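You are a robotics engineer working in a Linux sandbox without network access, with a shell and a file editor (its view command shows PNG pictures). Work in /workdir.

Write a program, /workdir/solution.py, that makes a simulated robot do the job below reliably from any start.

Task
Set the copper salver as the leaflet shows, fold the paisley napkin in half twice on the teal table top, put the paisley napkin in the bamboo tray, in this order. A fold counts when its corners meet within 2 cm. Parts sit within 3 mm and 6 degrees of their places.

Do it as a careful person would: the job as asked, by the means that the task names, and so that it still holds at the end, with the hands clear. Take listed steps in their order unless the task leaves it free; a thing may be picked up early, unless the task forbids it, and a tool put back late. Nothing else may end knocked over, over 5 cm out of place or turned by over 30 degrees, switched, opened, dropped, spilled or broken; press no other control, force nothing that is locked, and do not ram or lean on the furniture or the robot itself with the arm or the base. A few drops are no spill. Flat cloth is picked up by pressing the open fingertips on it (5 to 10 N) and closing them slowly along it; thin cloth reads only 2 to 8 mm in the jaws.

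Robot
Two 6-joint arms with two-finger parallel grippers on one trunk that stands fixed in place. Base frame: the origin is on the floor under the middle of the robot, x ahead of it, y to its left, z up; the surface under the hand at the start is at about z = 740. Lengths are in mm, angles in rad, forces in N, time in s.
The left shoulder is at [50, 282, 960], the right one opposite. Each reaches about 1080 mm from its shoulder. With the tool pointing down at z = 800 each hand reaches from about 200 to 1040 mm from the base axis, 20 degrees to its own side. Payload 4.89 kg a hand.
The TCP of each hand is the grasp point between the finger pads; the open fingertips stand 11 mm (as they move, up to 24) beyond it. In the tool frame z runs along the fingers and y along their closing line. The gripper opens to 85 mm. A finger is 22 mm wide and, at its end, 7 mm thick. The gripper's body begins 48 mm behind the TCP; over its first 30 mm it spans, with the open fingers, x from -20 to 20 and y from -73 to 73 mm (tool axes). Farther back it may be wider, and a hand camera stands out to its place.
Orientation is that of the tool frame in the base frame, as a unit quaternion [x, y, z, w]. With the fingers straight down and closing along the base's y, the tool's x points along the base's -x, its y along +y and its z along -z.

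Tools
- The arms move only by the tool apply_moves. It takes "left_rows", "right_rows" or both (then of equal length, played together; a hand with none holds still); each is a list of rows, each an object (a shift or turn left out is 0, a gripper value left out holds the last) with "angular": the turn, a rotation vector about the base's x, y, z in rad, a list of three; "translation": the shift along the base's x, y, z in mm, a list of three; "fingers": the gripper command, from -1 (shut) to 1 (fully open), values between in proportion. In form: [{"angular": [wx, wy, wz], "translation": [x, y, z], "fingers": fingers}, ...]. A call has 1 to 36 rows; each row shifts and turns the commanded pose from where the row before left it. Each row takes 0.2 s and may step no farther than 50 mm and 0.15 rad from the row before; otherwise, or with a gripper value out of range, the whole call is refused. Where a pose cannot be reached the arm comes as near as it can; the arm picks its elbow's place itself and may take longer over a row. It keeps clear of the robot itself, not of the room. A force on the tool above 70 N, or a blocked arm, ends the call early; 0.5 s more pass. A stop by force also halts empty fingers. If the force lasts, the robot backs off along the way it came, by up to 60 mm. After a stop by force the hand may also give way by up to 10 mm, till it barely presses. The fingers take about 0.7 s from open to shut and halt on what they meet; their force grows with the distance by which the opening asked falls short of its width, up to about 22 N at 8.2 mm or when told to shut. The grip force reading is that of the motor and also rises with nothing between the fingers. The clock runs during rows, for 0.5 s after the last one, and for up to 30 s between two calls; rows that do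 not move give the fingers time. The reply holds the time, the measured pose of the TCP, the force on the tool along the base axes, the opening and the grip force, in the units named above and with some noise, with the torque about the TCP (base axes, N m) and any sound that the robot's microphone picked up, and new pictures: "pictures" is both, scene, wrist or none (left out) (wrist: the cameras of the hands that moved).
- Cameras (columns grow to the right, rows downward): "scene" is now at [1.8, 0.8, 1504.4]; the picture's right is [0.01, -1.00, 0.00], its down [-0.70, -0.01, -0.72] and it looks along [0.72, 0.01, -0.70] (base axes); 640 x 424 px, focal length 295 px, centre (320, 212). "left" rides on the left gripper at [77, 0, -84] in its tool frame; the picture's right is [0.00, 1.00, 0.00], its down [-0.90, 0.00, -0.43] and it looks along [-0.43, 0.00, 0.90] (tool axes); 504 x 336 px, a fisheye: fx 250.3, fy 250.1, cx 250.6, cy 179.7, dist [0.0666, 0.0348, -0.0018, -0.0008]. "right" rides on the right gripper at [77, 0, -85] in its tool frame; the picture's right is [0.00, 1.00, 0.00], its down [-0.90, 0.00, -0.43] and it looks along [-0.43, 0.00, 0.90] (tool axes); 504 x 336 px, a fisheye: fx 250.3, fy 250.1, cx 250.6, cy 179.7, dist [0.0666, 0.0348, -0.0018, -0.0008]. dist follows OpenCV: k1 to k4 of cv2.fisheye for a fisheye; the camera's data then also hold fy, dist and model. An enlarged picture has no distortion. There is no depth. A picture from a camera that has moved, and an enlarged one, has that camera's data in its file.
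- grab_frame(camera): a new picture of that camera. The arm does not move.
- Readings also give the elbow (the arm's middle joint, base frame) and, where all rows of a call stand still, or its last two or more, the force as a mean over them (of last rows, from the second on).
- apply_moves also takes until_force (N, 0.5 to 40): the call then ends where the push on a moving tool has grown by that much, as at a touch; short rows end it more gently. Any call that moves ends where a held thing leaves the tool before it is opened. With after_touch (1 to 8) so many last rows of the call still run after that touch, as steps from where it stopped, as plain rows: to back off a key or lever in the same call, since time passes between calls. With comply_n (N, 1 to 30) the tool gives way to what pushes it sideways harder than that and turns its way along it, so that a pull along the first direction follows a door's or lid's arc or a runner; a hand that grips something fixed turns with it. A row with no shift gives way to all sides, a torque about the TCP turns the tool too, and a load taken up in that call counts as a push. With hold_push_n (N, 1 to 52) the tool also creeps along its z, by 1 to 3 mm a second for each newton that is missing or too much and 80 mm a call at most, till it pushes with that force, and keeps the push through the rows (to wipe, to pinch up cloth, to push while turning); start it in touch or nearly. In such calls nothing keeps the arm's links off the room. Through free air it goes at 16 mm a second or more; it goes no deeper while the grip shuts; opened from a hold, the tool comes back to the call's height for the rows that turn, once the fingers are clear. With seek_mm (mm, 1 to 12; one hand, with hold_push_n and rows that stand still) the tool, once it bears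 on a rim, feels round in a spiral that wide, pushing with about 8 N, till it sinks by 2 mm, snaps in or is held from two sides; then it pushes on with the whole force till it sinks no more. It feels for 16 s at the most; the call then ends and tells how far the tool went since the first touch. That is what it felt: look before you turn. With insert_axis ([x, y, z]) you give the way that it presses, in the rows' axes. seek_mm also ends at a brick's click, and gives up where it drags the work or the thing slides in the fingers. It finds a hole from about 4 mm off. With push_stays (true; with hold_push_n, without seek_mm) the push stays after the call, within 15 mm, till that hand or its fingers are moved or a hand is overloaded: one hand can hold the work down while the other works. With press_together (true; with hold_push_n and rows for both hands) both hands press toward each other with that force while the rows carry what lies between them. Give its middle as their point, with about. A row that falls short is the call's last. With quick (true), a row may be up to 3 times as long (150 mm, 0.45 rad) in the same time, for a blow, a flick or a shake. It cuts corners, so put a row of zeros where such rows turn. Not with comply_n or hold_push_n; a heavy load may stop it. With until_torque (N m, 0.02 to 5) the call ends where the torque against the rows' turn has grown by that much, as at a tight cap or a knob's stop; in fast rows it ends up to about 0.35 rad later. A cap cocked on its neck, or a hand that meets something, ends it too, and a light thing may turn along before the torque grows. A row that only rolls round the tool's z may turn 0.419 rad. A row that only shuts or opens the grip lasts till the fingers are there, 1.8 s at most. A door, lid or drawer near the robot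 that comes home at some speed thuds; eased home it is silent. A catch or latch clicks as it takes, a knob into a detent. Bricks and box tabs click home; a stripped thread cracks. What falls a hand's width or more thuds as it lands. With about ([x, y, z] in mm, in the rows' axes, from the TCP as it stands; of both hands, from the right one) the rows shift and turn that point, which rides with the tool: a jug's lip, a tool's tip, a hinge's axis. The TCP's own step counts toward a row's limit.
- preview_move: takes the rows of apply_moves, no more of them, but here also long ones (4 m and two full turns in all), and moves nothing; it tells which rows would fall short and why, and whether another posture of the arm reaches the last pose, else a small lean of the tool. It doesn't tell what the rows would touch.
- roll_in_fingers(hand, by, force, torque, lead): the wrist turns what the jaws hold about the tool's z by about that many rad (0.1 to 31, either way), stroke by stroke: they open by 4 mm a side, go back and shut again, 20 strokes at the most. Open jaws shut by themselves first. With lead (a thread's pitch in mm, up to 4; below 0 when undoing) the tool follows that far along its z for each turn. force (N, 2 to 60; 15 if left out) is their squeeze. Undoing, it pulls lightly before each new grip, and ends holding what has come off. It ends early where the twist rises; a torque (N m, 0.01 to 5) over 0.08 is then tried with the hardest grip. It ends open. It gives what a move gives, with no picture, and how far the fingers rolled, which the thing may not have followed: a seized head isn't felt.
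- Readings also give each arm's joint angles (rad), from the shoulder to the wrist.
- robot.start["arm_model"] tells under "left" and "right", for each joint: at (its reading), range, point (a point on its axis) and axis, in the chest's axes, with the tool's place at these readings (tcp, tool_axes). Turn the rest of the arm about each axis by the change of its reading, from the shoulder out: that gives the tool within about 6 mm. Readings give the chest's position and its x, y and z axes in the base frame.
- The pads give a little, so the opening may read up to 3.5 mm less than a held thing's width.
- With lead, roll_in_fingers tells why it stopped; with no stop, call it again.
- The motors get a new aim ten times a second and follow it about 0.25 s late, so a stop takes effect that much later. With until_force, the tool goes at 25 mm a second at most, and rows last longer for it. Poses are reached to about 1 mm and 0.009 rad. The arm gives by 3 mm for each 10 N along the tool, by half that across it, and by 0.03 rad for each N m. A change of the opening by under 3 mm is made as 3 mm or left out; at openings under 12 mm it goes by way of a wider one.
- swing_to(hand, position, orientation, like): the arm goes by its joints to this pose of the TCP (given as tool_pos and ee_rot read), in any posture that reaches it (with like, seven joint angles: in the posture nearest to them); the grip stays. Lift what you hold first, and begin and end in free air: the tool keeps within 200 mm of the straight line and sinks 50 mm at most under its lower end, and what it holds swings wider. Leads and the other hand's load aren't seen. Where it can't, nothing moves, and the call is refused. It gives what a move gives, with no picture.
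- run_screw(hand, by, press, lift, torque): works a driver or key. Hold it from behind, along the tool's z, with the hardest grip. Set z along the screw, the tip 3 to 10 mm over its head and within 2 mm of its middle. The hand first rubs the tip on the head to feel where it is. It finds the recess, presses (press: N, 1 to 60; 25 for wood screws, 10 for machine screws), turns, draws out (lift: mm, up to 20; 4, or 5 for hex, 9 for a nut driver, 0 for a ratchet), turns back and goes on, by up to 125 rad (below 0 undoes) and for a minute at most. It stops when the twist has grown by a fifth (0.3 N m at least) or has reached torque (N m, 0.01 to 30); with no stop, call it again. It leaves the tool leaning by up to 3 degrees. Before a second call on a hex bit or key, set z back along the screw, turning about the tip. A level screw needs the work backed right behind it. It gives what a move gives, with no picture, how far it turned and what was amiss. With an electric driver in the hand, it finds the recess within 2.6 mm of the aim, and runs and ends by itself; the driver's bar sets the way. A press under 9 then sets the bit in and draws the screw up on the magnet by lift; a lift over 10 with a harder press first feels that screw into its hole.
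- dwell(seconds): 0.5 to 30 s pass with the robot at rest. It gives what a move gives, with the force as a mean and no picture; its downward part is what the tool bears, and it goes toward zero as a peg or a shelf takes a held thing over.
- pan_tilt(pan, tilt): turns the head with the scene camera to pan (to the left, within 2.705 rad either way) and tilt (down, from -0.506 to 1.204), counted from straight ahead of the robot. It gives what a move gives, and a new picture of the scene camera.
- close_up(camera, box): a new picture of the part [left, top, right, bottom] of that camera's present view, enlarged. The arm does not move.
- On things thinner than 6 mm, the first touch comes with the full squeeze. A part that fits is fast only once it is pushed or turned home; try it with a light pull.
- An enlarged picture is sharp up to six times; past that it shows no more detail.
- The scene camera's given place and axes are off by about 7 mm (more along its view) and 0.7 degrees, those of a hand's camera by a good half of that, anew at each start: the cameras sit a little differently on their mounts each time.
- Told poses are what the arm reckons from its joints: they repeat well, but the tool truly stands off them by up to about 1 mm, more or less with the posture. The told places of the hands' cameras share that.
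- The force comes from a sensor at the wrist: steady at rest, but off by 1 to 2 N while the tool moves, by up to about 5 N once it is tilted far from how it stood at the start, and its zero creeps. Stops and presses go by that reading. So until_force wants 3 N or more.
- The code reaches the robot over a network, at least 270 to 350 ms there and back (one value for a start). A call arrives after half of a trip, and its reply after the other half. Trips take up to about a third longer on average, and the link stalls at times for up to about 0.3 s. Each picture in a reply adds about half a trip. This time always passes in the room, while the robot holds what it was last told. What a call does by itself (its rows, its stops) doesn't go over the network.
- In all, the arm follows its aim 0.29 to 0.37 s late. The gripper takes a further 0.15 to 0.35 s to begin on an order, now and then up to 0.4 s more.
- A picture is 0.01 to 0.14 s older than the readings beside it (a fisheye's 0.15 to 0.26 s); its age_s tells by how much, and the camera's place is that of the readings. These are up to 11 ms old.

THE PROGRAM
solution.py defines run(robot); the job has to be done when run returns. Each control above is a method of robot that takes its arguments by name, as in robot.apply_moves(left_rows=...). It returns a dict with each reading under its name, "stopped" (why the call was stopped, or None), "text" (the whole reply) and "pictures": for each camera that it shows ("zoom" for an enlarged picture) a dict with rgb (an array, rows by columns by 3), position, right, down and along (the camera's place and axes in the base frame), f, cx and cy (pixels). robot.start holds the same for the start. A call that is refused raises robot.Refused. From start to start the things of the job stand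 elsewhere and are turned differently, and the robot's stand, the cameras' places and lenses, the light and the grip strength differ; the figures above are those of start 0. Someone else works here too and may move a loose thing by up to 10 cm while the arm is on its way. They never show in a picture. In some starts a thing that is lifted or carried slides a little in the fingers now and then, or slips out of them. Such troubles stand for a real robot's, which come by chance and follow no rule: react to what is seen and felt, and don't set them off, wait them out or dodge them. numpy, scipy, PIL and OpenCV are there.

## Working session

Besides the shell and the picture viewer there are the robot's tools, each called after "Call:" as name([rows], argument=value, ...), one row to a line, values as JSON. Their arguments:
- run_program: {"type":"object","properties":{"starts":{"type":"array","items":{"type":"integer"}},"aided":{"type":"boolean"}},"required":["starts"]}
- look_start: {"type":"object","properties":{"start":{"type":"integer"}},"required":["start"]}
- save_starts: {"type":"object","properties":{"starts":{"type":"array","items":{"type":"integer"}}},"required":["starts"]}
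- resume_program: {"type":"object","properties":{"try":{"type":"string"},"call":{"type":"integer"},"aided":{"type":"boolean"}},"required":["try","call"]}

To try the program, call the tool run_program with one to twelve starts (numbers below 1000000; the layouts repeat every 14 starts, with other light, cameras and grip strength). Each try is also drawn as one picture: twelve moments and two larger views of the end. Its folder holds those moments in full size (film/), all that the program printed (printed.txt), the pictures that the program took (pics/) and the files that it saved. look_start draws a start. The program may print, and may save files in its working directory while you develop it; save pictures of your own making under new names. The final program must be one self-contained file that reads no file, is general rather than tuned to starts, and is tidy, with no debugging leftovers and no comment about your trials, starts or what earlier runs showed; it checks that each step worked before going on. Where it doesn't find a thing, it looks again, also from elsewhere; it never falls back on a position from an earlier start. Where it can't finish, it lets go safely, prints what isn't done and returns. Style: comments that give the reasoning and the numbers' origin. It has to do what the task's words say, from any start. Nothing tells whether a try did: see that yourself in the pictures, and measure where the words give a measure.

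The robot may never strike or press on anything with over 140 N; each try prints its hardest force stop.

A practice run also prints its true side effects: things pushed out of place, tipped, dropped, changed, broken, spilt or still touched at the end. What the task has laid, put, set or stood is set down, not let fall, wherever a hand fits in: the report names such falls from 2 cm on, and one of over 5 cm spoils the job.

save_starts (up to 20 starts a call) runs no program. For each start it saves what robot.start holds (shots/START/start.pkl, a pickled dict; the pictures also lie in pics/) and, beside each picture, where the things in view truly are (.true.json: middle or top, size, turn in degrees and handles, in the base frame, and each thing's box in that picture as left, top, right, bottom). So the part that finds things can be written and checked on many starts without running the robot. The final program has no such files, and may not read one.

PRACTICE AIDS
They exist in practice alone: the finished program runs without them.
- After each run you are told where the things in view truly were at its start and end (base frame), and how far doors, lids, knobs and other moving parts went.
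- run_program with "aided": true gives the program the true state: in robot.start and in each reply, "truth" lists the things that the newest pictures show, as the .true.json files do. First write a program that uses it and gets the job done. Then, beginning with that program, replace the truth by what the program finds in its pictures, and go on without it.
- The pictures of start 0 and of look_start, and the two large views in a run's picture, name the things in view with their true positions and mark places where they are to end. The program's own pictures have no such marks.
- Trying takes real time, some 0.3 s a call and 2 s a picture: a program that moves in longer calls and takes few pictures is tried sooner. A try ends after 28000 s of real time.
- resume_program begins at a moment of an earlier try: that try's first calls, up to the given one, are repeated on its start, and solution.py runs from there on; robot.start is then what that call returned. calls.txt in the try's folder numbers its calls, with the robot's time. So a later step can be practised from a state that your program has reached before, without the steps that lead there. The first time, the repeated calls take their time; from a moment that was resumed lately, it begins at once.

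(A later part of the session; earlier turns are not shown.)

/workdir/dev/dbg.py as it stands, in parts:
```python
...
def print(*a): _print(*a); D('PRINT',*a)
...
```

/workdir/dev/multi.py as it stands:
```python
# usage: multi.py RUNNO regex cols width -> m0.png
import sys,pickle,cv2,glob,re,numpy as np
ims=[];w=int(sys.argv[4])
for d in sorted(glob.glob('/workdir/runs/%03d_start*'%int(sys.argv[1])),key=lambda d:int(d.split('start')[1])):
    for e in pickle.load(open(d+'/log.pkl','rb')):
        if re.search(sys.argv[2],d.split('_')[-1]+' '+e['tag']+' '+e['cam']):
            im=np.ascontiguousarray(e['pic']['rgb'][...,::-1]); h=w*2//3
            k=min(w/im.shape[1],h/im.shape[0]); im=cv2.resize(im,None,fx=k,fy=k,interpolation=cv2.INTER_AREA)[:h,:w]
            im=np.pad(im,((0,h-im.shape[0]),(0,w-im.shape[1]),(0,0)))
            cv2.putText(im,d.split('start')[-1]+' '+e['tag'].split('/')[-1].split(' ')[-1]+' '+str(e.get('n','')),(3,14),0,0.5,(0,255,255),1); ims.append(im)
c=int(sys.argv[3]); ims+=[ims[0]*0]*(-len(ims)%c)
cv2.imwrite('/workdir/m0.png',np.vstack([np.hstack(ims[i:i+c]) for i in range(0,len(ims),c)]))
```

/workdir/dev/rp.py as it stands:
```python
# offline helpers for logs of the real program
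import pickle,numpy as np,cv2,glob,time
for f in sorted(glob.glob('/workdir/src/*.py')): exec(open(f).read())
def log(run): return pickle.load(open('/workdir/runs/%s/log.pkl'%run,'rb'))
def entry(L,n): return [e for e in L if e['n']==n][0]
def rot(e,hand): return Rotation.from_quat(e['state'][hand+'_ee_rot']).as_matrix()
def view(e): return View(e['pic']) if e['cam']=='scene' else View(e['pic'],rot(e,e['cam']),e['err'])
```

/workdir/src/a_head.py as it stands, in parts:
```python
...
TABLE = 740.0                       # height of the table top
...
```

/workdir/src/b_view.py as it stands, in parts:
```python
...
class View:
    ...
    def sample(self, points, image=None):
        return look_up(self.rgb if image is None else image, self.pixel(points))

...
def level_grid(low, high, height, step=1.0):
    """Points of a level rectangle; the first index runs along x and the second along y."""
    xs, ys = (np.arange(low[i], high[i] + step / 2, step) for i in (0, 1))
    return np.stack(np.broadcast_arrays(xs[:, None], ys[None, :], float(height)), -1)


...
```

```bash
cd /workdir; cat runs/023_start*/dbg.txt | grep -v "dragged\|over \|f1up"; python3 dev/multi.py 23 '(over2|f2up|fold2|carry|end) scene|top' 7 260
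```

```text
variant 0 {'lay': 'hang'}
  widths [2.0, 2.5]
  held [1.7, 1.7] tips [771.3 -28.3] [ 770.7 -340.1]
# fold1 [[809, -18, 741], [804, -358, 743], [803, -357, 741], [789, -14, 741]] top 758. open 0.52 d03 20 d12 2 max 344
# turned [[596, -96, 741], [934, -114, 743], [934, -116, 741], [592, -115, 741]] top 759. open 0.52 d03 19 d12 3 max 342
# over2 [[576, -93, 738], [915, -107, 743], [914, -108, 741], [571, -113, 740]] top 758. open 0.52 d03 21 d12 2 max 344
  widths [2.8, 2.8]
# f2up [[602, -93, 898], [802, -96, 743], [801, -98, 741], [602, -115, 903]] top 903. open 0.32 d03 23 d12 3 max 257
  held [2.0, 2.0] tips [ 774.6 -112.1] [ 775.  -244.2]
# fold2 [[791, -82, 745], [797, -91, 743], [796, -93, 741], [795, -108, 745]] top 771. open 0.28 d03 26 d12 3 max 26
# over3 [[733, -81, 745], [739, -90, 743], [738, -92, 741], [732, -108, 745]] top 767. open 0.28 d03 27 d12 3 max 27
  widths [12.0]
# carry [[654, -127, 741], [645, -137, 741], [611, -111, 792], [677, -113, 811]] top 961. open 0.11 d03 75 d12 67 max 81
held 12.
# end [[916, -407, 746], [935, -413, 746], [933, -465, 748], [934, -450, 773]] top 802. open 0.22 d03 54 d12 52 max 60
variant 10 {'lay': 'hang', 'dy': -30}
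  widths [1.9, 2.2]
  held [1.5, 1.5] tips [820.5 174.7] [ 817.8 -136.7]
# fold1 [[855, 189, 741], [852, -152, 743], [847, -153, 741], [845, 187, 741]] top 758. open 0.51 d03 10 d12 5 max 342
# turned [[637, 71, 740], [977, 70, 743], [979, 65, 741], [638, 60, 741]] top 759. open 0.52 d03 11 d12 6 max 342
# over2 [[619, 73, 737], [961, 73, 743], [963, 68, 741], [621, 63, 737]] top 758. open 0.52 d03 10 d12 6 max 344
  widths [2.2, 3.3]
# f2up [[655, 72, 904], [851, 82, 743], [853, 77, 741], [654, 59, 904]] top 904. open 0.32 d03 13 d12 6 max 258
  held [1.9, 1.9] tips [824.8  63.6] [824.8 -68.6]
# fold2 [[845, 90, 744], [848, 88, 743], [850, 82, 741], [845, 71, 745]] top 773. open 0.27 d03 19 d12 7 max 19
# over3 [[782, 92, 744], [785, 90, 743], [787, 85, 741], [781, 73, 745]] top 775. open 0.28 d03 19 d12 6 max 19
  widths [12.6]
# carry [[717, 56, 741], [707, 50, 741], [667, 79, 794], [734, 69, 812]] top 962. open 0.1 d03 74 d12 72 max 78
held 11.8
# end [[960, -216, 746], [958, -223, 747], [979, -250, 756], [982, -262, 766]] top 791. open 0.22 d03 55 d12 35 max 55
variant 5 {}
  widths [2.4, 2.0]
  held [1.6, 1.6] tips [771.   65.9] [ 773.2 -246.1]
# fold1 [[805, 81, 741], [805, -259, 744], [804, -261, 741], [792, 81, 741]] top 758. open 0.52 d03 13 d12 4 max 342
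# turned [[595, 5, 741], [934, -25, 743], [936, -27, 741], [594, -7, 741]] top 759. open 0.53 d03 12 d12 3 max 343
# over2 [[573, 0, 739], [913, -13, 744], [916, -14, 741], [572, -12, 739]] top 758. open 0.52 d03 12 d12 4 max 344
  widths [2.0, 3.6]
# f2up [[606, 1, 898], [811, -10, 744], [814, -12, 741], [605, -12, 899]] top 899. open 0.33 d03 13 d12 5 max 262
  held [2.0, 2.0] tips [785.5 -26.7] [ 785.7 -158.7]
TROUBLE the right hand ended 6 mm off its aim
# fold2 [[809, -2, 744], [806, -8, 743], [808, -10, 741], [806, -16, 747]] top 761. open 0.27 d03 15 d12 3 max 15
# over3 [[741, -2, 744], [737, -8, 743], [739, -10, 741], [733, -16, 747]] top 761. open 0.27 d03 16 d12 3 max 16
  widths [2.8]
# carry [[678, -191, 744], [684, -193, 743], [685, -190, 741], [694, -200, 745]] top 851. open 0.17 d03 18 d12 4 max 18
held 2.4
# end [[691, -339, 749], [696, -342, 747], [698, -342, 746], [703, -353, 751]] top 767. open 0.27 d03 19 d12 2 max 19
variant 6 {'H3': 90}
  widths [2.0, 1.6]
  held [1.6, 1.6] tips [772.5  80. ] [ 773.1 -231.7]
# fold1 [[808, 92, 741], [807, -247, 743], [802, -248, 741], [792, 94, 741]] top 758. open 0.52 d03 16 d12 5 max 342
# turned [[595, 13, 741], [933, -3, 743], [934, -8, 741], [594, -2, 741]] top 759. open 0.52 d03 15 d12 5 max 340
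# over2 [[572, 13, 736], [912, 5, 743], [913, 0, 741], [571, -3, 739]] top 758. open 0.52 d03 16 d12 5 max 342
  widths [2.0, 2.4]
# f2up [[603, 14, 905], [804, 22, 743], [805, 17, 741], [604, -4, 903]] top 905. open 0.32 d03 18 d12 5 max 260
  held [2.0, 1.6] tips [777.6   2.6] [ 778.3 -128. ]
# fold2 [[799, 29, 744], [806, 22, 743], [806, 17, 741], [799, -1, 745]] top 764. open 0.27 d03 30 d12 5 max 30
# over3 [[735, 29, 744], [742, 23, 743], [742, 18, 741], [733, -1, 744]] top 768. open 0.28 d03 30 d12 5 max 30
  widths [2.4]
# carry [[748, -221, 743], [755, -218, 742], [760, -217, 741], [776, -224, 744]] top 872. open 0.16 d03 28 d12 5 max 28
held 2.4
# end [[772, -366, 749], [781, -363, 747], [785, -363, 746], [801, -373, 749]] top 772. open 0.28 d03 30 d12 4 max 30
```

View /workdir/m0.png

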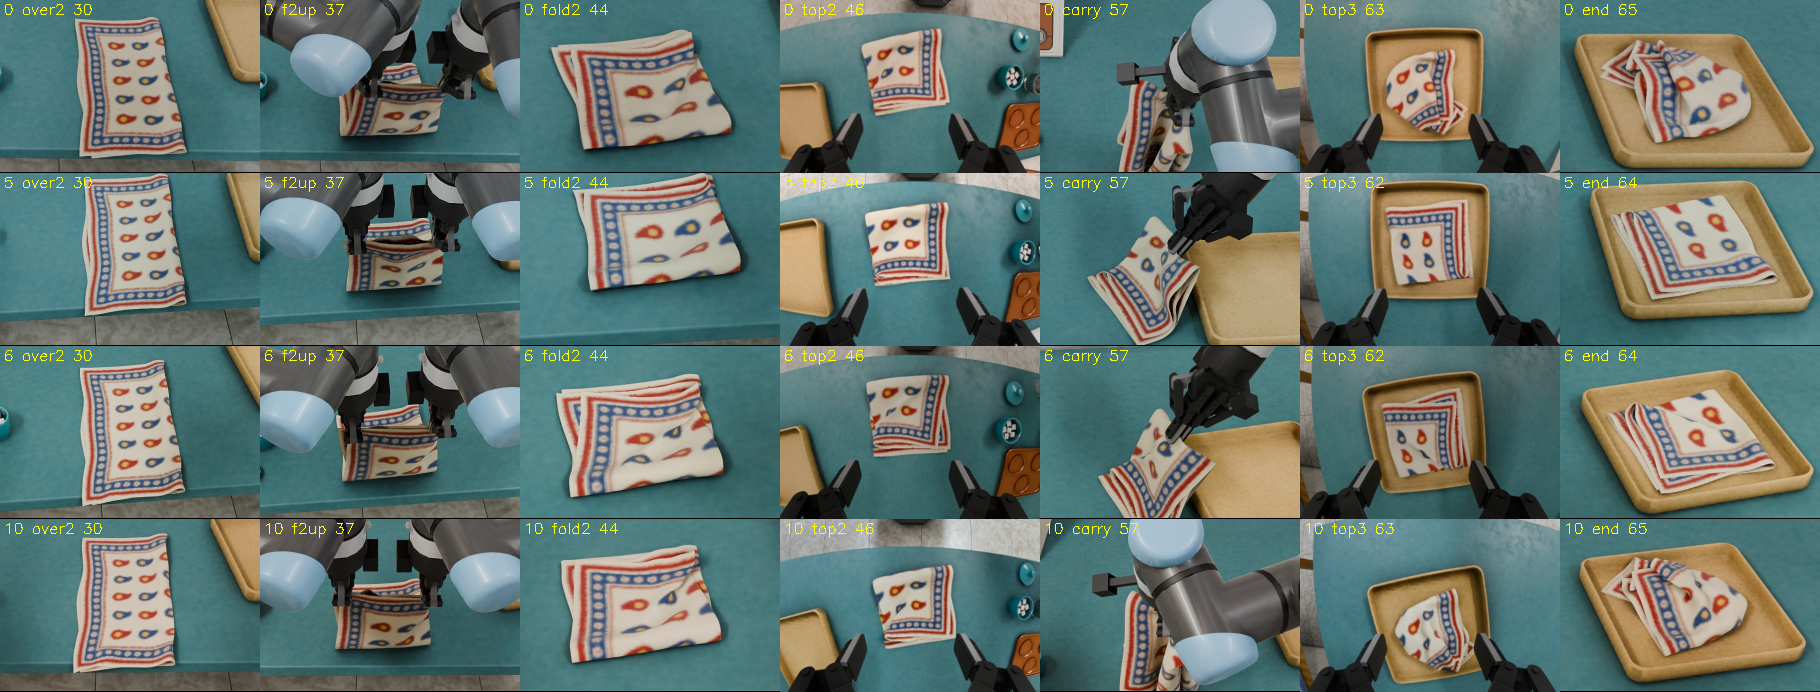

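```bash
cd /workdir
python3 - <<'E'
exec(open('/workdir/dev/rp.py').read())
rows=[];rows2=[]
for s in (1,2,3,4,5,6,8,9,10,11,12,13):
    L=log('020_start%d'%s); err=[e for e in L if e['cam']=='left'][-1]['err']
    e=[e for e in L if e['cam']=='left'][4]; e['err']=err; v=view(e)
    C=np.array([t for t in e['truth'] if t['name']=='paisley napkin'][0]['own_corners'])
    g=level_grid(C[0,:2]-[20,100],C[0,:2]+[100,20],741,0.5); im=v.sample(g)
    r,gg,b=np.moveaxis(im,-1,0); red=(r-gg)/(r+gg+10)
    im=im.astype(np.uint8)[...,::-1].copy(); cv2.circle(im,(200,40),2,(0,255,0),-1)
    rows.append(im); rows2.append(cv2.applyColorMap(np.clip(red*400+100,0,255).astype(np.uint8),cv2.COLORMAP_JET))
    print(s,np.percentile(red[60:,:180],[5,50,90,97]).round(2), np.median(red[:20]).round(2))
cv2.imwrite('/workdir/m0.png',np.vstack([np.hstack(rows[:6]),np.hstack(rows2[:6]),np.hstack(rows[6:]),np.hstack(rows2[6:])]))
E
python3 dev/multi.py 23 'start[05] .*(up|pre) (left|right)' 5 360; cp m0.png m1.png
```

```text
1 [-0.16  0.05  0.42  0.56] -0.24
2 [-0.12  0.04  0.39  0.52] -0.22
3 [-0.11  0.03  0.33  0.44] -0.19
4 [-0.19  0.04  0.46  0.59] -0.26
5 [-0.17  0.03  0.37  0.49] -0.2
6 [-0.18  0.03  0.41  0.53] -0.18
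8 [-0.14  0.04  0.42  0.54] -0.25
9 [-0.14  0.03  0.37  0.48] -0.31
10 [-0.07  0.04  0.32  0.4 ] -0.2
11 [-0.19 -0.01  0.28  0.39] -0.31
12 [-0.1   0.03  0.32  0.42] -0.27
13 [-0.13  0.04  0.4   0.52] -0.2
```

View /workdir/m1.png

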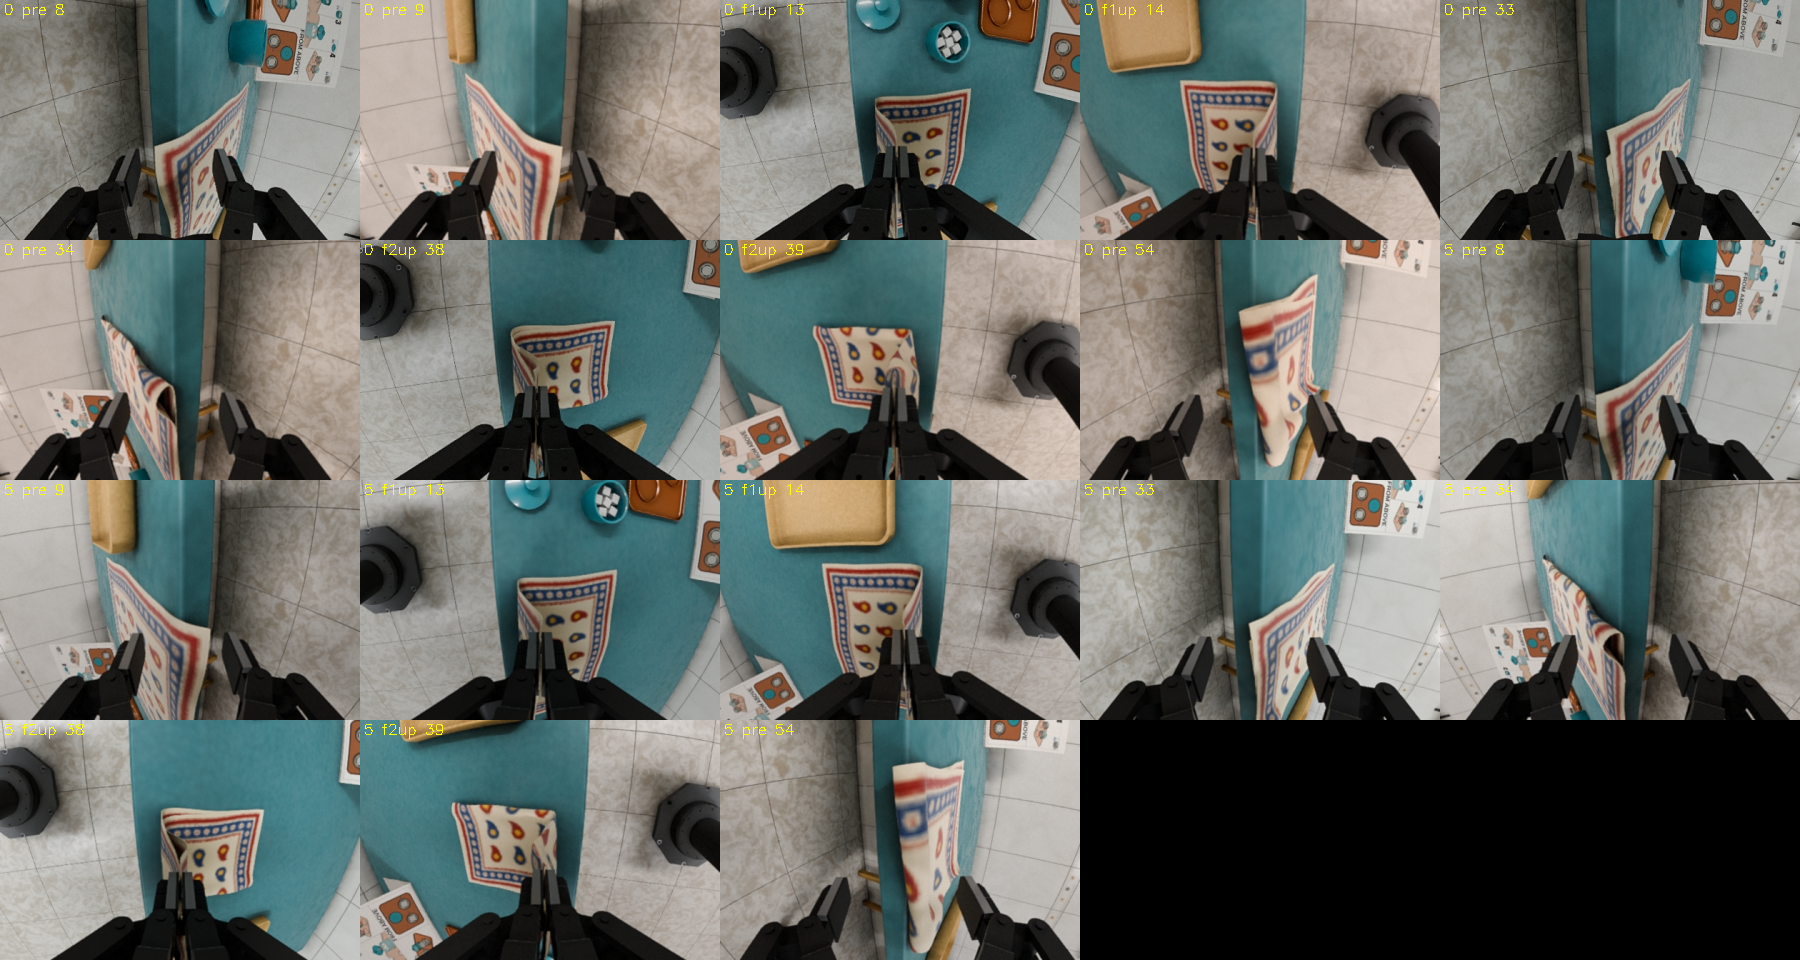

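```bash
cd /workdir; ls; ls src dev; wc -l src/* dev/*.py; cat dev/mk.sh; cat src/a_head.py src/b_view.py
```

```text
dev
m0.png
m1.png
m2.png
pics
runs
shots
solution.py
src
start0
dev:
best0.npy
best1.npy
best10.npy
best11.npy
best12.npy
best13.npy
best2.npy
best3.npy
best4.npy
best5.npy
best6.npy
best7.npy
best8.npy
best9.npy
cl.py
clh.py
dbg.py
ds.py
e1.py
e2.py
e3.py
e4.py
e5.py
e6.py
err0.npy
err1.npy
err10.npy
err11.npy
err12.npy
err13.npy
err2.npy
err3.npy
err4.npy
err5.npy
err6.npy
err7.npy
err8.npy
err9.npy
f1.py
f2.py
geo.py
lib0.py
mk.sh
mont.py
multi.py
p1.py
rp.py
show.py
t1.py
var.py
x1.py
x2.py
x3.py
xh.py

src:
a_head.py
b_view.py
c_find.py
d_rig.py
e_tea.py
z_run.py
    82 src/a_head.py
   241 src/b_view.py
   180 src/c_find.py
   190 src/d_rig.py
   420 src/e_tea.py
    43 src/z_run.py
    92 dev/cl.py
    21 dev/clh.py
    61 dev/dbg.py
    16 dev/ds.py
    11 dev/e1.py
    22 dev/e2.py
    18 dev/e3.py
    22 dev/e4.py
    31 dev/e5.py
    24 dev/e6.py
    28 dev/f1.py
    48 dev/f2.py
    70 dev/geo.py
    78 dev/lib0.py
    17 dev/mont.py
    12 dev/multi.py
    23 dev/p1.py
     7 dev/rp.py
    14 dev/show.py
   118 dev/t1.py
     1 dev/var.py
    92 dev/x1.py
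    57 dev/x2.py
    77 dev/x3.py
    35 dev/xh.py
  2151 total
#!/bin/sh
# usage: dev/mk.sh [extra dev files]  -> solution.py
cd /workdir; cat src/*.py "$@" > solution.py; python3 -c "import solution"; rm -rf __pycache__
"""Set the tea salver, fold the napkin twice and put it in the tray.

Lengths are in mm and angles in rad, in the robot's base frame, unless said otherwise.
"""
import copy
from dataclasses import dataclass

import cv2
import numpy as np
from scipy import ndimage
from scipy.optimize import least_squares
from scipy.spatial.transform import Rotation

TABLE = 740.0                       # height of the table top
UP = np.array([0.0, 0.0, 1.0])


class Trouble(Exception):
    """A step did not come off; the text says what was seen or felt."""


# ---------------------------------------------------------------- geometry

def turn(vector):
    """Rotation matrix (or matrices) of a rotation vector."""
    return Rotation.from_rotvec(vector).as_matrix()


def turn_between(first, second):
    """Rotation vector that takes one orientation into another."""
    return Rotation.from_matrix(second @ first.T).as_rotvec()


def pointing_down(yaw=0.0, lean=0.0):
    """Tool orientation. At yaw 0 the jaws close along y and the camera is on the robot's
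    side; a lean turns the fingertips away from the camera, about the closing line."""
    return turn([0, 0, yaw]) @ turn([0, -lean, 0]) @ np.diag([-1.0, 1.0, -1.0])


def lean_of(axis):
    """Rotation vector of the least turn that takes the vertical into this axis."""
    normal = np.cross(UP, axis)
    return normal / (length(normal) + 1e-12) * np.arctan2(length(normal), axis[2])


def leaning(axis):
    return turn(lean_of(axis))


def heading(angle):
    return np.stack([np.cos(angle), np.sin(angle)], -1)


def bearing(vector):
    return np.arctan2(vector[..., 1], vector[..., 0])


def wrapped(angle):
    return (angle + np.pi) % (2 * np.pi) - np.pi


def length(vector):
    return np.linalg.norm(vector, axis=-1)


def unit(vector):
    return vector / length(vector)[..., None]


def at(place, height):
    return np.array([place[0], place[1], height], float)


def steps(half, step):
    """Evenly spaced values from -half to half, with zero among them."""
    count = int(round(half / step))
    return np.arange(-count, count + 1) * step


def lattice(*axes):
    return np.stack(np.meshgrid(*axes, indexing="ij"), -1).reshape(-1, len(axes))


# ---------------------------------------------------------------- pictures

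class View:
    """A picture with its camera; it maps between pixels and the base frame."""

    def __init__(self, picture, tool=np.eye(3), error=np.zeros(6)):
        self.rgb = picture["rgb"]
        self.focal = np.array([picture["f"], picture.get("fy", picture["f"])])
        self.centre = np.array([picture["cx"], picture["cy"]], float)
        self.bend = [*picture["dist"][::-1], 1] if picture.get("dist") is not None else None
        self.tool = tool
        self.told = (np.array(picture["position"], float),
                     np.array([picture["right"], picture["down"], picture["along"]], float))
        self.correct(error)
        self._edges = {}

    def correct(self, error):
        """Apply the mounting error: a shift and a turn, both in the tool's axes."""
        self.eye = self.told[0] + self.tool @ error[:3]
        self.axes = self.told[1] @ turn(self.tool @ error[3:]).T

    def pixel(self, points):
        local = (points - self.eye) @ self.axes.T
        if self.bend is None:
            return self.centre + self.focal * local[..., :2] / np.maximum(local[..., 2:], 1e-3)
        radius = length(local[..., :2]) + 1e-9
        angle = np.arctan2(radius, local[..., 2])
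        scale = angle * np.polyval(self.bend, angle ** 2) / radius
        return self.centre + self.focal * local[..., :2] * scale[..., None]

    def point(self, pixels, height):
        """Where the rays through these pixels meet a level plane."""
        flat = (pixels - self.centre) / self.focal
        depth = np.ones_like(flat[..., :1])
        if self.bend is not None:
            radius = length(flat)[..., None] + 1e-9
            angle = radius
            for _ in range(15):
                angle = (angle + radius / np.polyval(self.bend, angle ** 2)) / 2
            depth = radius / np.tan(angle)
        ray = np.concatenate([flat, depth], -1) @ self.axes
        return self.eye + ray * (height - self.eye[2]) / ray[..., 2:]

    def shows(self, points, margin=2):
        pixels = self.pixel(points)
        size = np.array(self.rgb.shape[1::-1])
        return ((pixels > margin) & (pixels < size - 1 - margin)).all(-1)

    def sample(self, points, image=None):
        return look_up(self.rgb if image is None else image, self.pixel(points))

    def recoloured(self, image):
        """The same view with another image in place of the picture."""
        other = copy.copy(self)
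        other.rgb, other._edges = image, {}
        return other

    def edges(self, near, blur):
        """The picture's edge field, blurred by so many mm at the distance of a point."""
        sigma = max(0.7, round(blur * self.focal[0] / length(near - self.eye) * 4) / 4)
        if sigma not in self._edges:
            self._edges[sigma] = edge_field(self.rgb, sigma)
        return self._edges[sigma]


def look_up(image, pixels):
    """Bilinear values of an image at pixels of any shape; zero outside it."""
    count = pixels.size // 2
    grid = np.zeros((-(-count // 1024) * 1024, 2), np.float32)      # remap wants a 2-D map
    grid[:count] = np.clip(pixels.reshape(-1, 2), -9, 9999)
    values = cv2.remap(image, grid.reshape(-1, 1024, 2), None, cv2.INTER_LINEAR)
    values = values.reshape(len(grid), -1)[:count].astype(np.float32)
    return values.reshape(pixels.shape[:-1] + image.shape[2:])


def level_grid(low, high, height, step=1.0):
    """Points of a level rectangle; the first index runs along x and the second along y."""
    xs, ys = (np.arange(low[i], high[i] + step / 2, step) for i in (0, 1))
    return np.stack(np.broadcast_arrays(xs[:, None], ys[None, :], float(height)), -1)


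def edge_field(rgb, sigma):
    """Colour edges as (cos 2a, sin 2a) of their normal a, near 1 long on a clear edge.

    The doubled angle ignores which side is brighter, and dividing by the contrast round
    about makes teal on teal count as much as white on black. The floor in the divisor,
    a step of about 3 % in brightness, keeps the grain from counting.
    """
    image = cv2.GaussianBlur(np.log(rgb.astype(np.float32) + 20), (0, 0), sigma)
    across, down = (cv2.Sobel(image, -1, *order) * (sigma / 8) for order in ((1, 0), (0, 1)))
    xx, yy, xy = (across ** 2).sum(-1), (down ** 2).sum(-1), (across * down).sum(-1)
    size = np.sqrt(xx + yy) + 1e-6
    standing_out = size / (cv2.GaussianBlur(size, (0, 0), 3 * sigma) + 0.006)
    weight = np.tanh(np.maximum(standing_out - 0.6, 0))
    return np.dstack([xx - yy, 2 * xy]) * (weight / size ** 2)[..., None]


def coolness(rgb):
    """About +0.25 on the teal table, 0 on grey and white, below -0.3 on gold and copper."""
    red, green, blue = np.moveaxis(np.asarray(rgb, np.float32), -1, 0)
    return (blue - red) / (blue + red + 10)


class Outline:
    """The visible edges of a thing, as points with their tangents in its own frame."""

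    def __init__(self, circles=(), lines=()):
        """Circles are (x, y, z, radius, side); side +1 or -1 keeps only the half towards or
        away from the camera, for an edge that the thing itself hides elsewhere."""
        rows = []
        for x, y, z, radius, side in circles:
            for c, s in heading(np.linspace(0, 2 * np.pi, 24 + int(radius), endpoint=False)):
                rows.append([x + radius * c, y + radius * s, z, -s, c, 0, side * c, side * s, 0])
        for start, end in np.array(lines, float).reshape(-1, 2, 3):
            for point in np.linspace(start, end, 2 + int(length(end - start) / 4)):
                rows.append([*point, *unit(end - start), 0, 0, 0])
        self.points, self.tangents, self.facing = np.split(np.array(rows), 3, axis=1)

    def match(self, views, places, turns, blur):
        """For each pose, how well the outline lies on the pictures' edges (0 to about 1)."""
        back = np.swapaxes(turns, -1, -2)
        points = places[:, None] + self.points @ back
        total = 0
        for view in views:
            pixels = view.pixel(points)
            du, dv = np.moveaxis(unit(view.pixel(points + 0.1 * self.tangents @ back) - pixels + 1e-9), -1, 0)
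            field = look_up(view.edges(places.mean(0), blur), pixels)
            along = field[..., 0] * (dv * dv - du * du) - field[..., 1] * 2 * du * dv
            seen = ((self.facing @ back) * (view.eye - points)).sum(-1) >= 0
            total = total + (along * seen).sum(-1) / np.maximum(seen.sum(-1), 0.7 * seen.shape[-1])
        return total / len(views)

    def fit(self, views, place, rotation, freedoms, grain=1.0, keep=4):
        """Search round a pose for the best match; the freedoms come from shift and pivot.
        The best few poses of the full lattice, whose step is about grain mm, are each refined
        by a pattern search, since rims give side peaks one wall thickness apart."""
        ways, halves, step, costs = (np.array(column, float) for column in zip(*freedoms))

        def poses(amounts):
            moves = amounts @ ways
            return place + moves[:, :3], turn(moves[:, 3:]) @ rotation

        def scores(amounts, blur):
            matches = [self.match(views, *poses(chunk), blur)
                       for chunk in np.array_split(amounts, 1 + len(amounts) // 1000)]
            return np.concatenate(matches) - abs(amounts) @ costs

        axes = list(map(steps, halves, step))
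        amounts = lattice(*axes)
        coarse = scores(amounts, 0.7 * grain).reshape([len(axis) for axis in axes])
        peaks = np.where(coarse == ndimage.maximum_filter(coarse, 3), coarse, -1).ravel()
        pattern = lattice(*[[0, -1, 1]] * len(step)) * step
        best = (-1, None)
        for amount in amounts[np.argsort(-peaks)[:keep]]:
            for fineness in (0.5 * grain, 0.3, 0.1):
                for _ in range(12):
                    nearby = amount + pattern * fineness / grain
                    tried = scores(nearby, max(fineness, 0.3))
                    amount = nearby[tried.argmax()]
                    if tried.argmax() == 0:
                        break
            best = max(best, (tried.max(), amount), key=lambda pair: pair[0])
        places, turns = poses(best[1][None])
        return float(self.match(views, places, turns, 0.3)[0]), places[0], turns[0]


def shift(direction, half, step=1.0, cost=0.0):
    """A freedom to move by up to half mm either way; cost is the score it forfeits per mm."""
    return (*direction, 0, 0, 0), half, step, cost


def pivot(axis, half, step, cost=0.0):
    """The same for a turn, in rad."""
    return (0, 0, 0, *axis), half, step, cost


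def best_rectangle(share, grid, size, band=None):
    """Where a rectangle of this size covers most of a mask and leaves least of it just outside:
    score (1 at best), middle and yaw. With a band, only so broad a frame of it counts."""
    step = grid[1, 0, 0] - grid[0, 0, 0]
    axis = steps(length(np.array(size)) / 2 + 25, step)
    spots = lattice(axis, axis)
    best = (-1, None, None)
    for yaw in np.radians(np.arange(-45, 45, 3)):
        beyond = (abs(spots @ turn([0, 0, yaw])[:2, :2]) - np.array(size) / 2).max(-1)
        inside, outside = (beyond < 0) & (beyond > -(band or 1e9)), (beyond > 4) & (beyond < 22)
        kernel = (inside / inside.sum() - outside / outside.sum()).reshape(len(axis), -1)
        score = cv2.filter2D(share.astype(np.float32), -1, kernel, borderType=cv2.BORDER_CONSTANT)
        peak = np.unravel_index(score.argmax(), score.shape)
        best = max(best, (float(score[peak]), grid[peak][:2], yaw), key=lambda one: one[0])
    return best


def mounting_error(views, middle, half):
    """The hand camera's error on its mount, from several views of the flat napkin.

    Patches of the print are matched between the views; the error is that shift and turn
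    of the camera for which all rays to one patch meet in one point of the table.
    """
    grid = level_grid(middle - half, middle + half, TABLE + 1, 0.5)
    flats = []
    for view in views:
        grey = cv2.GaussianBlur(view.sample(grid).mean(-1), (0, 0), 1.5)
        flats.append(grey / (cv2.GaussianBlur(grey, (0, 0), 15) + 5))
    patch, roam = 24, 50            # half a 24 mm patch, sought within 25 mm (in half mm)
    reach = patch + roam
    inner = np.zeros(grid.shape[:2], np.uint8)
    inner[reach:-reach, reach:-reach] = 1
    corners = cv2.goodFeaturesToTrack(flats[0], 120, 0.05, 16, mask=inner)
    found = []
    for number, (col, row) in enumerate([] if corners is None else corners[:, 0].astype(int)):
        wanted = flats[0][row - patch:row + patch + 1, col - patch:col + patch + 1]
        for index, (view, flat) in enumerate(zip(views, flats)):
            likeness = cv2.matchTemplate(flat[row - reach:row + reach + 1, col - reach:col + reach + 1],
                                         wanted, cv2.TM_CCOEFF_NORMED)
            i, j = np.unravel_index(likeness.argmax(), likeness.shape)
            if likeness[i, j] > 0.88 and 0 < i < 2 * roam and 0 < j < 2 * roam:
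                offset = [k - roam + (a - c) / (2 * (a - 2 * b + c) - 1e-9) for k, (a, b, c)
                          in ((i, likeness[i - 1:i + 2, j]), (j, likeness[i, j - 1:j + 2]))]
                found.append([index, number, *view.pixel(grid[row, col] + at(offset, 0) / 2)])
    found = np.array(found).reshape(-1, 4)
    which, patches = found[:, :2].astype(int).T
    if np.bincount(which, minlength=len(views)).min() < 10:
        raise Trouble("too little of the napkin's print was seen to calibrate a hand camera")

    def misses(error):
        points = np.zeros((len(found), 2))
        for index, view in enumerate(views):
            view.correct(error)
            points[which == index] = view.point(found[which == index, 2:], TABLE + 1)[:, :2]
        means = np.stack([np.bincount(patches, column) for column in points.T], -1)
        return (points - means[patches] / np.bincount(patches)[patches, None]).ravel()

    result = least_squares(misses, np.zeros(6), loss="soft_l1", f_scale=0.3,
                           x_scale=[1, 1, 1, 0.005, 0.005, 0.005])
    # The mounts are told to within some 4 mm and half a degree; far more is a false fit.
    if np.median(abs(result.fun)) > 0.5 or length(result.x[:3]) > 16 or length(result.x[3:]) > 0.04:
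        raise Trouble("the views of the napkin do not agree")
    return result.x
```

```bash
cd /workdir; cat src/d_rig.py src/z_run.py
```

```text
# ---------------------------------------------------------------- the robot

SIDE = {"left": 1, "right": -1}
OPEN = 85.0
CLEAR = TABLE + 140         # TCP height from which the fingertips pass 20 mm over a seated glass
STILL = {"translation": [0, 0, 0]}


def arm_plane(hand, place, rotation):
    """Bearing of the plane in which the arm bends, and the wrist's place in that plane.

    The numbers are those of robot.start["arm_model"]: the arm turns about an upright axis at
    (60, +-420), its shoulder is 960 up, and the wrist, 242 behind the TCP, is 134 to the side.
    """
    wrist = place - 242 * rotation[..., 2] - np.array([60, 420 * SIDE[hand], 960])
    spread = np.maximum(length(wrist[..., :2]), 135)
    angle = bearing(wrist) + SIDE[hand] * np.arcsin(134 / spread)
    return angle, np.stack([np.sqrt(spread ** 2 - 134 ** 2), wrist[..., 2]], -1)


def roll_of(hand, place, rotation):
    """The wrist's roll: the tool's yaw, counted from the arm's plane."""
    x, z = -rotation[..., 0], -rotation[..., 2]
    level = x[..., :2] - z[..., :2] * (x[..., 2] / (1 + z[..., 2]))[..., None]     # lean taken out
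    return wrapped(bearing(level) - arm_plane(hand, place, rotation)[0])


def reachable(hand, place, rotation):
    """Upper arm and forearm make 817 mm, and a last link of 100 mm stands square to the tool.
    12 mm of the stretch and 0.2 rad of the roll's 3.05 are kept in reserve."""
    angle, wrist = arm_plane(hand, place, rotation)
    outward = (rotation[..., :2, 2] * heading(angle)).sum(-1)
    link = unit(np.stack(np.broadcast_arrays(-rotation[..., 2, 2], outward), -1))
    return (length(wrist - 100 * link) < 805) & (abs(roll_of(hand, place, rotation)) < 2.85)


def within_reach(hand, place, rotation):
    """The place, drawn level towards the arm as far as is needed to reach it."""
    inward = at(unit(np.array([60, 420 * SIDE[hand]]) - place[:2]), 0)
    places = place + np.arange(0, 400, 5)[:, None] * inward
    return places[reachable(hand, places, rotation).argmax()]


def fingertip(width):
    """How far the fingertips stand beyond the TCP; they swing on an arc (measured by touch)."""
    return float(np.interp(width, [0, 30, 40, 50, 60, 72, 85], [25, 24.5, 23.5, 22, 20.5, 17, 11]))


def gripper_points(width):
    """Points on the outside of the gripper, in the tool frame: pads, links, body and camera."""
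    half, tip = width / 2, fingertip(width)
    rows = [(11, half, tip), (11, half + 8, tip), (11, half + 11, tip - 20), (14, half + 20, tip - 36),
            (18, half + 30, tip - 50), (20, max(half + 30, 62), -48), (20, 74, -62), (38, 0, -62)]
    points = [(x * i, y * j, z) for x, y, z in rows for i in (-1, 0, 1) for j in (-1, 1)]
    points += [(x, y, z) for x, z in ((60, -64), (80, -64), (102, -76), (-58, -70)) for y in (-25, 0, 25)]
    return np.array(points, float)


class Rig:
    """The robot's controls, in terms of poses to go to and places to look at."""

    def __init__(self, robot):
        self.robot = robot
        self.now = robot.start
        self.error = {hand: np.zeros(6) for hand in SIDE}
        self.mount = {hand: (robot.start["pictures"][hand], self.place(hand), self.rotation(hand))
                      for hand in SIDE}

    def place(self, hand):
        return np.array(self.now[hand + "_tool_pos"], float)

    def rotation(self, hand):
        return Rotation.from_quat(self.now[hand + "_ee_rot"]).as_matrix()

    def width(self, hand):
        return self.now[hand + "_width"]

    def play(self, rows, **options):
        """Play rows for one hand or both, 36 to a call; returns why they were stopped, if so."""
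        count = max(map(len, rows.values()))
        rows = {hand + "_rows": own + [STILL] * (count - len(own)) for hand, own in rows.items()}
        for first in range(0, count, 36):
            try:
                self.now = self.robot.apply_moves(**{name: own[first:first + 36] for name, own in rows.items()},
                                                  **options)
            except self.robot.Refused as reason:
                raise Trouble(f"a move was refused: {reason}")
            if self.now["stopped"]:
                break
        return self.now["stopped"]

    def legs(self, hand, poses):
        """From the present pose through the given (place, rotation) ones, each as place, lean and
        yaw; None keeps a value. The yaw is counted so that the wrist stays within its range."""
        place, rotation = self.place(hand), self.rotation(hand)
        legs = []
        for new_place, new_rotation in [(None, None), *poses]:
            place = place if new_place is None else np.array(new_place, float)
            rotation = rotation if new_rotation is None else new_rotation
            yaw = arm_plane(hand, place, rotation)[0] + roll_of(hand, place, rotation)
            legs.append([*place, *lean_of(-rotation[:, 2]), yaw])
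        return np.array(legs)

    def move(self, ways, step=40.0, width=None, strict=True):
        """Take each hand named in ways through its poses, both in step, at most so many mm a row.
        Says whether they got there; if strict, a stop or an end off the mark is Trouble."""
        legs = {hand: self.legs(hand, poses) for hand, poses in ways.items()}
        changes = [np.diff(own, axis=0) for own in legs.values()]
        needs = [np.maximum(length(one[:, :3]) / step, (length(one[:, 3:6]) + abs(one[:, 6])) / 0.14) for one in changes]
        counts = np.ceil(np.max(needs, 0) + 1e-6).astype(int)
        rows = {}
        for hand, own in legs.items():
            track = np.vstack([own[:1]] + [np.linspace(a, b, n + 1)[1:] for a, b, n in zip(own, own[1:], counts)])
            turns = [turn(one[3:6]) @ pointing_down(one[6]) for one in track]
            rows[hand] = [{"translation": offset.tolist(), "angular": turn_between(a, b).tolist()}
                          for offset, a, b in zip(np.diff(track[:, :3], axis=0), turns, turns[1:])] + [STILL]
            if width is not None:
                rows[hand][0]["fingers"] = width / OPEN * 2 - 1
        problem = self.play(rows)
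        for hand, own in legs.items():
            miss = self.legs(hand, [])[0] - own[-1]
            if not problem and (length(miss[:3]) > 5 or length(miss[3:]) > 0.06):
                problem = f"the {hand} hand ended {length(miss[:3]):.0f} mm off its aim"
        if problem and (strict or self.now["stopped"]):
            raise Trouble(problem)
        return not problem

    def go(self, hand, place=None, rotation=None, **options):
        return self.move({hand: [(place, rotation)]}, **options)

    def travel(self, aims, width=None):
        """Empty hands to these (place, rotation) poses, by way of a height clear of everything."""
        for strict in (False, True):    # a pose on the way may be out of reach and leave the end short
            ways = {}
            for hand, (place, rotation) in aims.items():
                here = self.place(hand)
                ways[hand] = [(at(here, max(here[2], CLEAR)), None), (at(place, max(place[2], CLEAR)), rotation),
                              (place, None)]
            if self.move(ways, width=width, strict=strict):
                return

    def sink(self, hand, depth, step, force):
        """Straight down, ending at a touch; says whether something ended it early."""
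        count = max(1, int(np.ceil(depth / step)))
        return bool(self.play({hand: [{"translation": [0, 0, -depth / count]}] * count}, until_force=force))

    def jaws(self, hands, width):
        """The fingers need up to 0.75 s to begin and 0.7 s for their whole stroke."""
        self.play({hand: [{"fingers": width / OPEN * 2 - 1}] + [STILL] * 3 for hand in hands})

    def park(self, hands=tuple(SIDE)):
        """In front of the table and to the sides, where the arms hide nothing from the head."""
        self.travel({hand: (np.array([480, 520 * SIDE[hand], 1000]), pointing_down()) for hand in hands})

    def look(self, camera):
        picture = self.robot.grab_frame(camera=camera)["pictures"][camera]
        return self.view_of(camera, picture)

    def view_of(self, camera, picture):
        return View(picture) if camera == "scene" else View(picture, self.rotation(camera), self.error[camera])

    def look_closely(self, hand, place, radius):
        """An enlarged picture of a ball of this radius, from a hand's camera."""
        picture, old_place, old_rotation = self.mount[hand]
        back = old_rotation @ self.rotation(hand).T         # the camera rides on the tool
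        view = View(picture, old_rotation, self.error[hand])
        spot = old_place + back @ (place - self.place(hand))
        size = np.array(view.rgb.shape[1::-1])
        half = np.clip(view.focal[0] * radius / length(spot - view.eye), 42, size.min() / 2)
        middle = np.clip(view.pixel(spot), half, size - half)
        box = [int(edge) for edge in (*(middle - half), *(middle + half))]
        return self.view_of(hand, self.robot.close_up(camera=hand, box=box)["pictures"]["zoom"])

    def calibrate(self, hand, middle):
        """Find a hand camera's mounting error over the napkin's print.

        The error is some 4 mm, more than the rings' play. To tell a shift from a turn the same
        patch must be seen in different parts of the picture, from different heights and yaws.
        """
        views = []
        for yaw, height, ahead, aside in ((0, 170, -20, 0), (0, 150, -10, -100), (0, 150, 50, 0),
                                          (0, 150, -10, 100), (0, 260, -60, 0), (0, 100, -10, 0),
                                          (1.3, 130, -10, 0), (2.5, 140, -10, 0)):
            yaw *= -SIDE[hand]
            place = at(middle + ahead * heading(yaw) + aside * heading(yaw + np.pi / 2), TABLE + height)
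            self.go(hand, within_reach(hand, place, pointing_down(yaw)), pointing_down(yaw), width=OPEN)
            views.append(self.look(hand))
        self.error[hand] = mounting_error(views, middle, 110)


# ---------------------------------------------------------------- the job

@dataclass
class Table:
    near: float         # x of the edge towards the robot
    left: float         # y of the edge on the robot's left


def first_look(rig):
    """The table, the salver and the napkin's middle, to some 2 cm, from the head camera."""
    view = rig.look("scene")
    grid = level_grid((400, -1100), (1400, 1000), TABLE, 4)
    rgb = view.sample(grid)
    red, green, blue = np.moveaxis(rgb, -1, 0)
    teal = ndimage.binary_opening((coolness(rgb) > 0.1) & (green > 0.6 * blue + 0.4 * red), iterations=2)
    labels, count = ndimage.label(teal)
    if not count:
        raise Trouble("the teal table was not seen")
    top = labels == 1 + np.argmax(np.bincount(labels.ravel())[1:])
    hull = cv2.convexHull(np.argwhere(top)[:, ::-1].astype(np.int32))
    top = cv2.fillConvexPoly(np.zeros(top.shape, np.uint8), hull, 1) > 0
    # The table's front face, 30 mm of teal under the edge, looks like 25 mm more of the top.
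    table = Table(np.percentile(grid[top][:, 0], 0.5) + 22, np.percentile(grid[top][:, 1], 99.7))
    score, middle, yaw = best_rectangle(is_copper(rgb) & top, grid, 2 * SALVER_HALF)
    if score < 0.3:
        raise Trouble("the salver was not seen")
    grey = np.log(rgb.mean(-1) + 20)
    busy = ndimage.uniform_filter(abs(grey - ndimage.uniform_filter(grey, 3)), 3) > 0.03
    print_score, napkin, _ = best_rectangle(busy & top & ~teal, grid, (343, 343), 60)
    if print_score < 0.2:
        raise Trouble("the napkin was not seen")
    return table, Salver(middle, yaw), napkin


def run(robot):
    rig = Rig(robot)
    rig.park()
    table, salver, napkin = first_look(rig)
    rig.calibrate(TEA, napkin + [-75, 70])
    tea = TeaSet(rig, table, salver)
    tea.set_all()
    rig.park()
```

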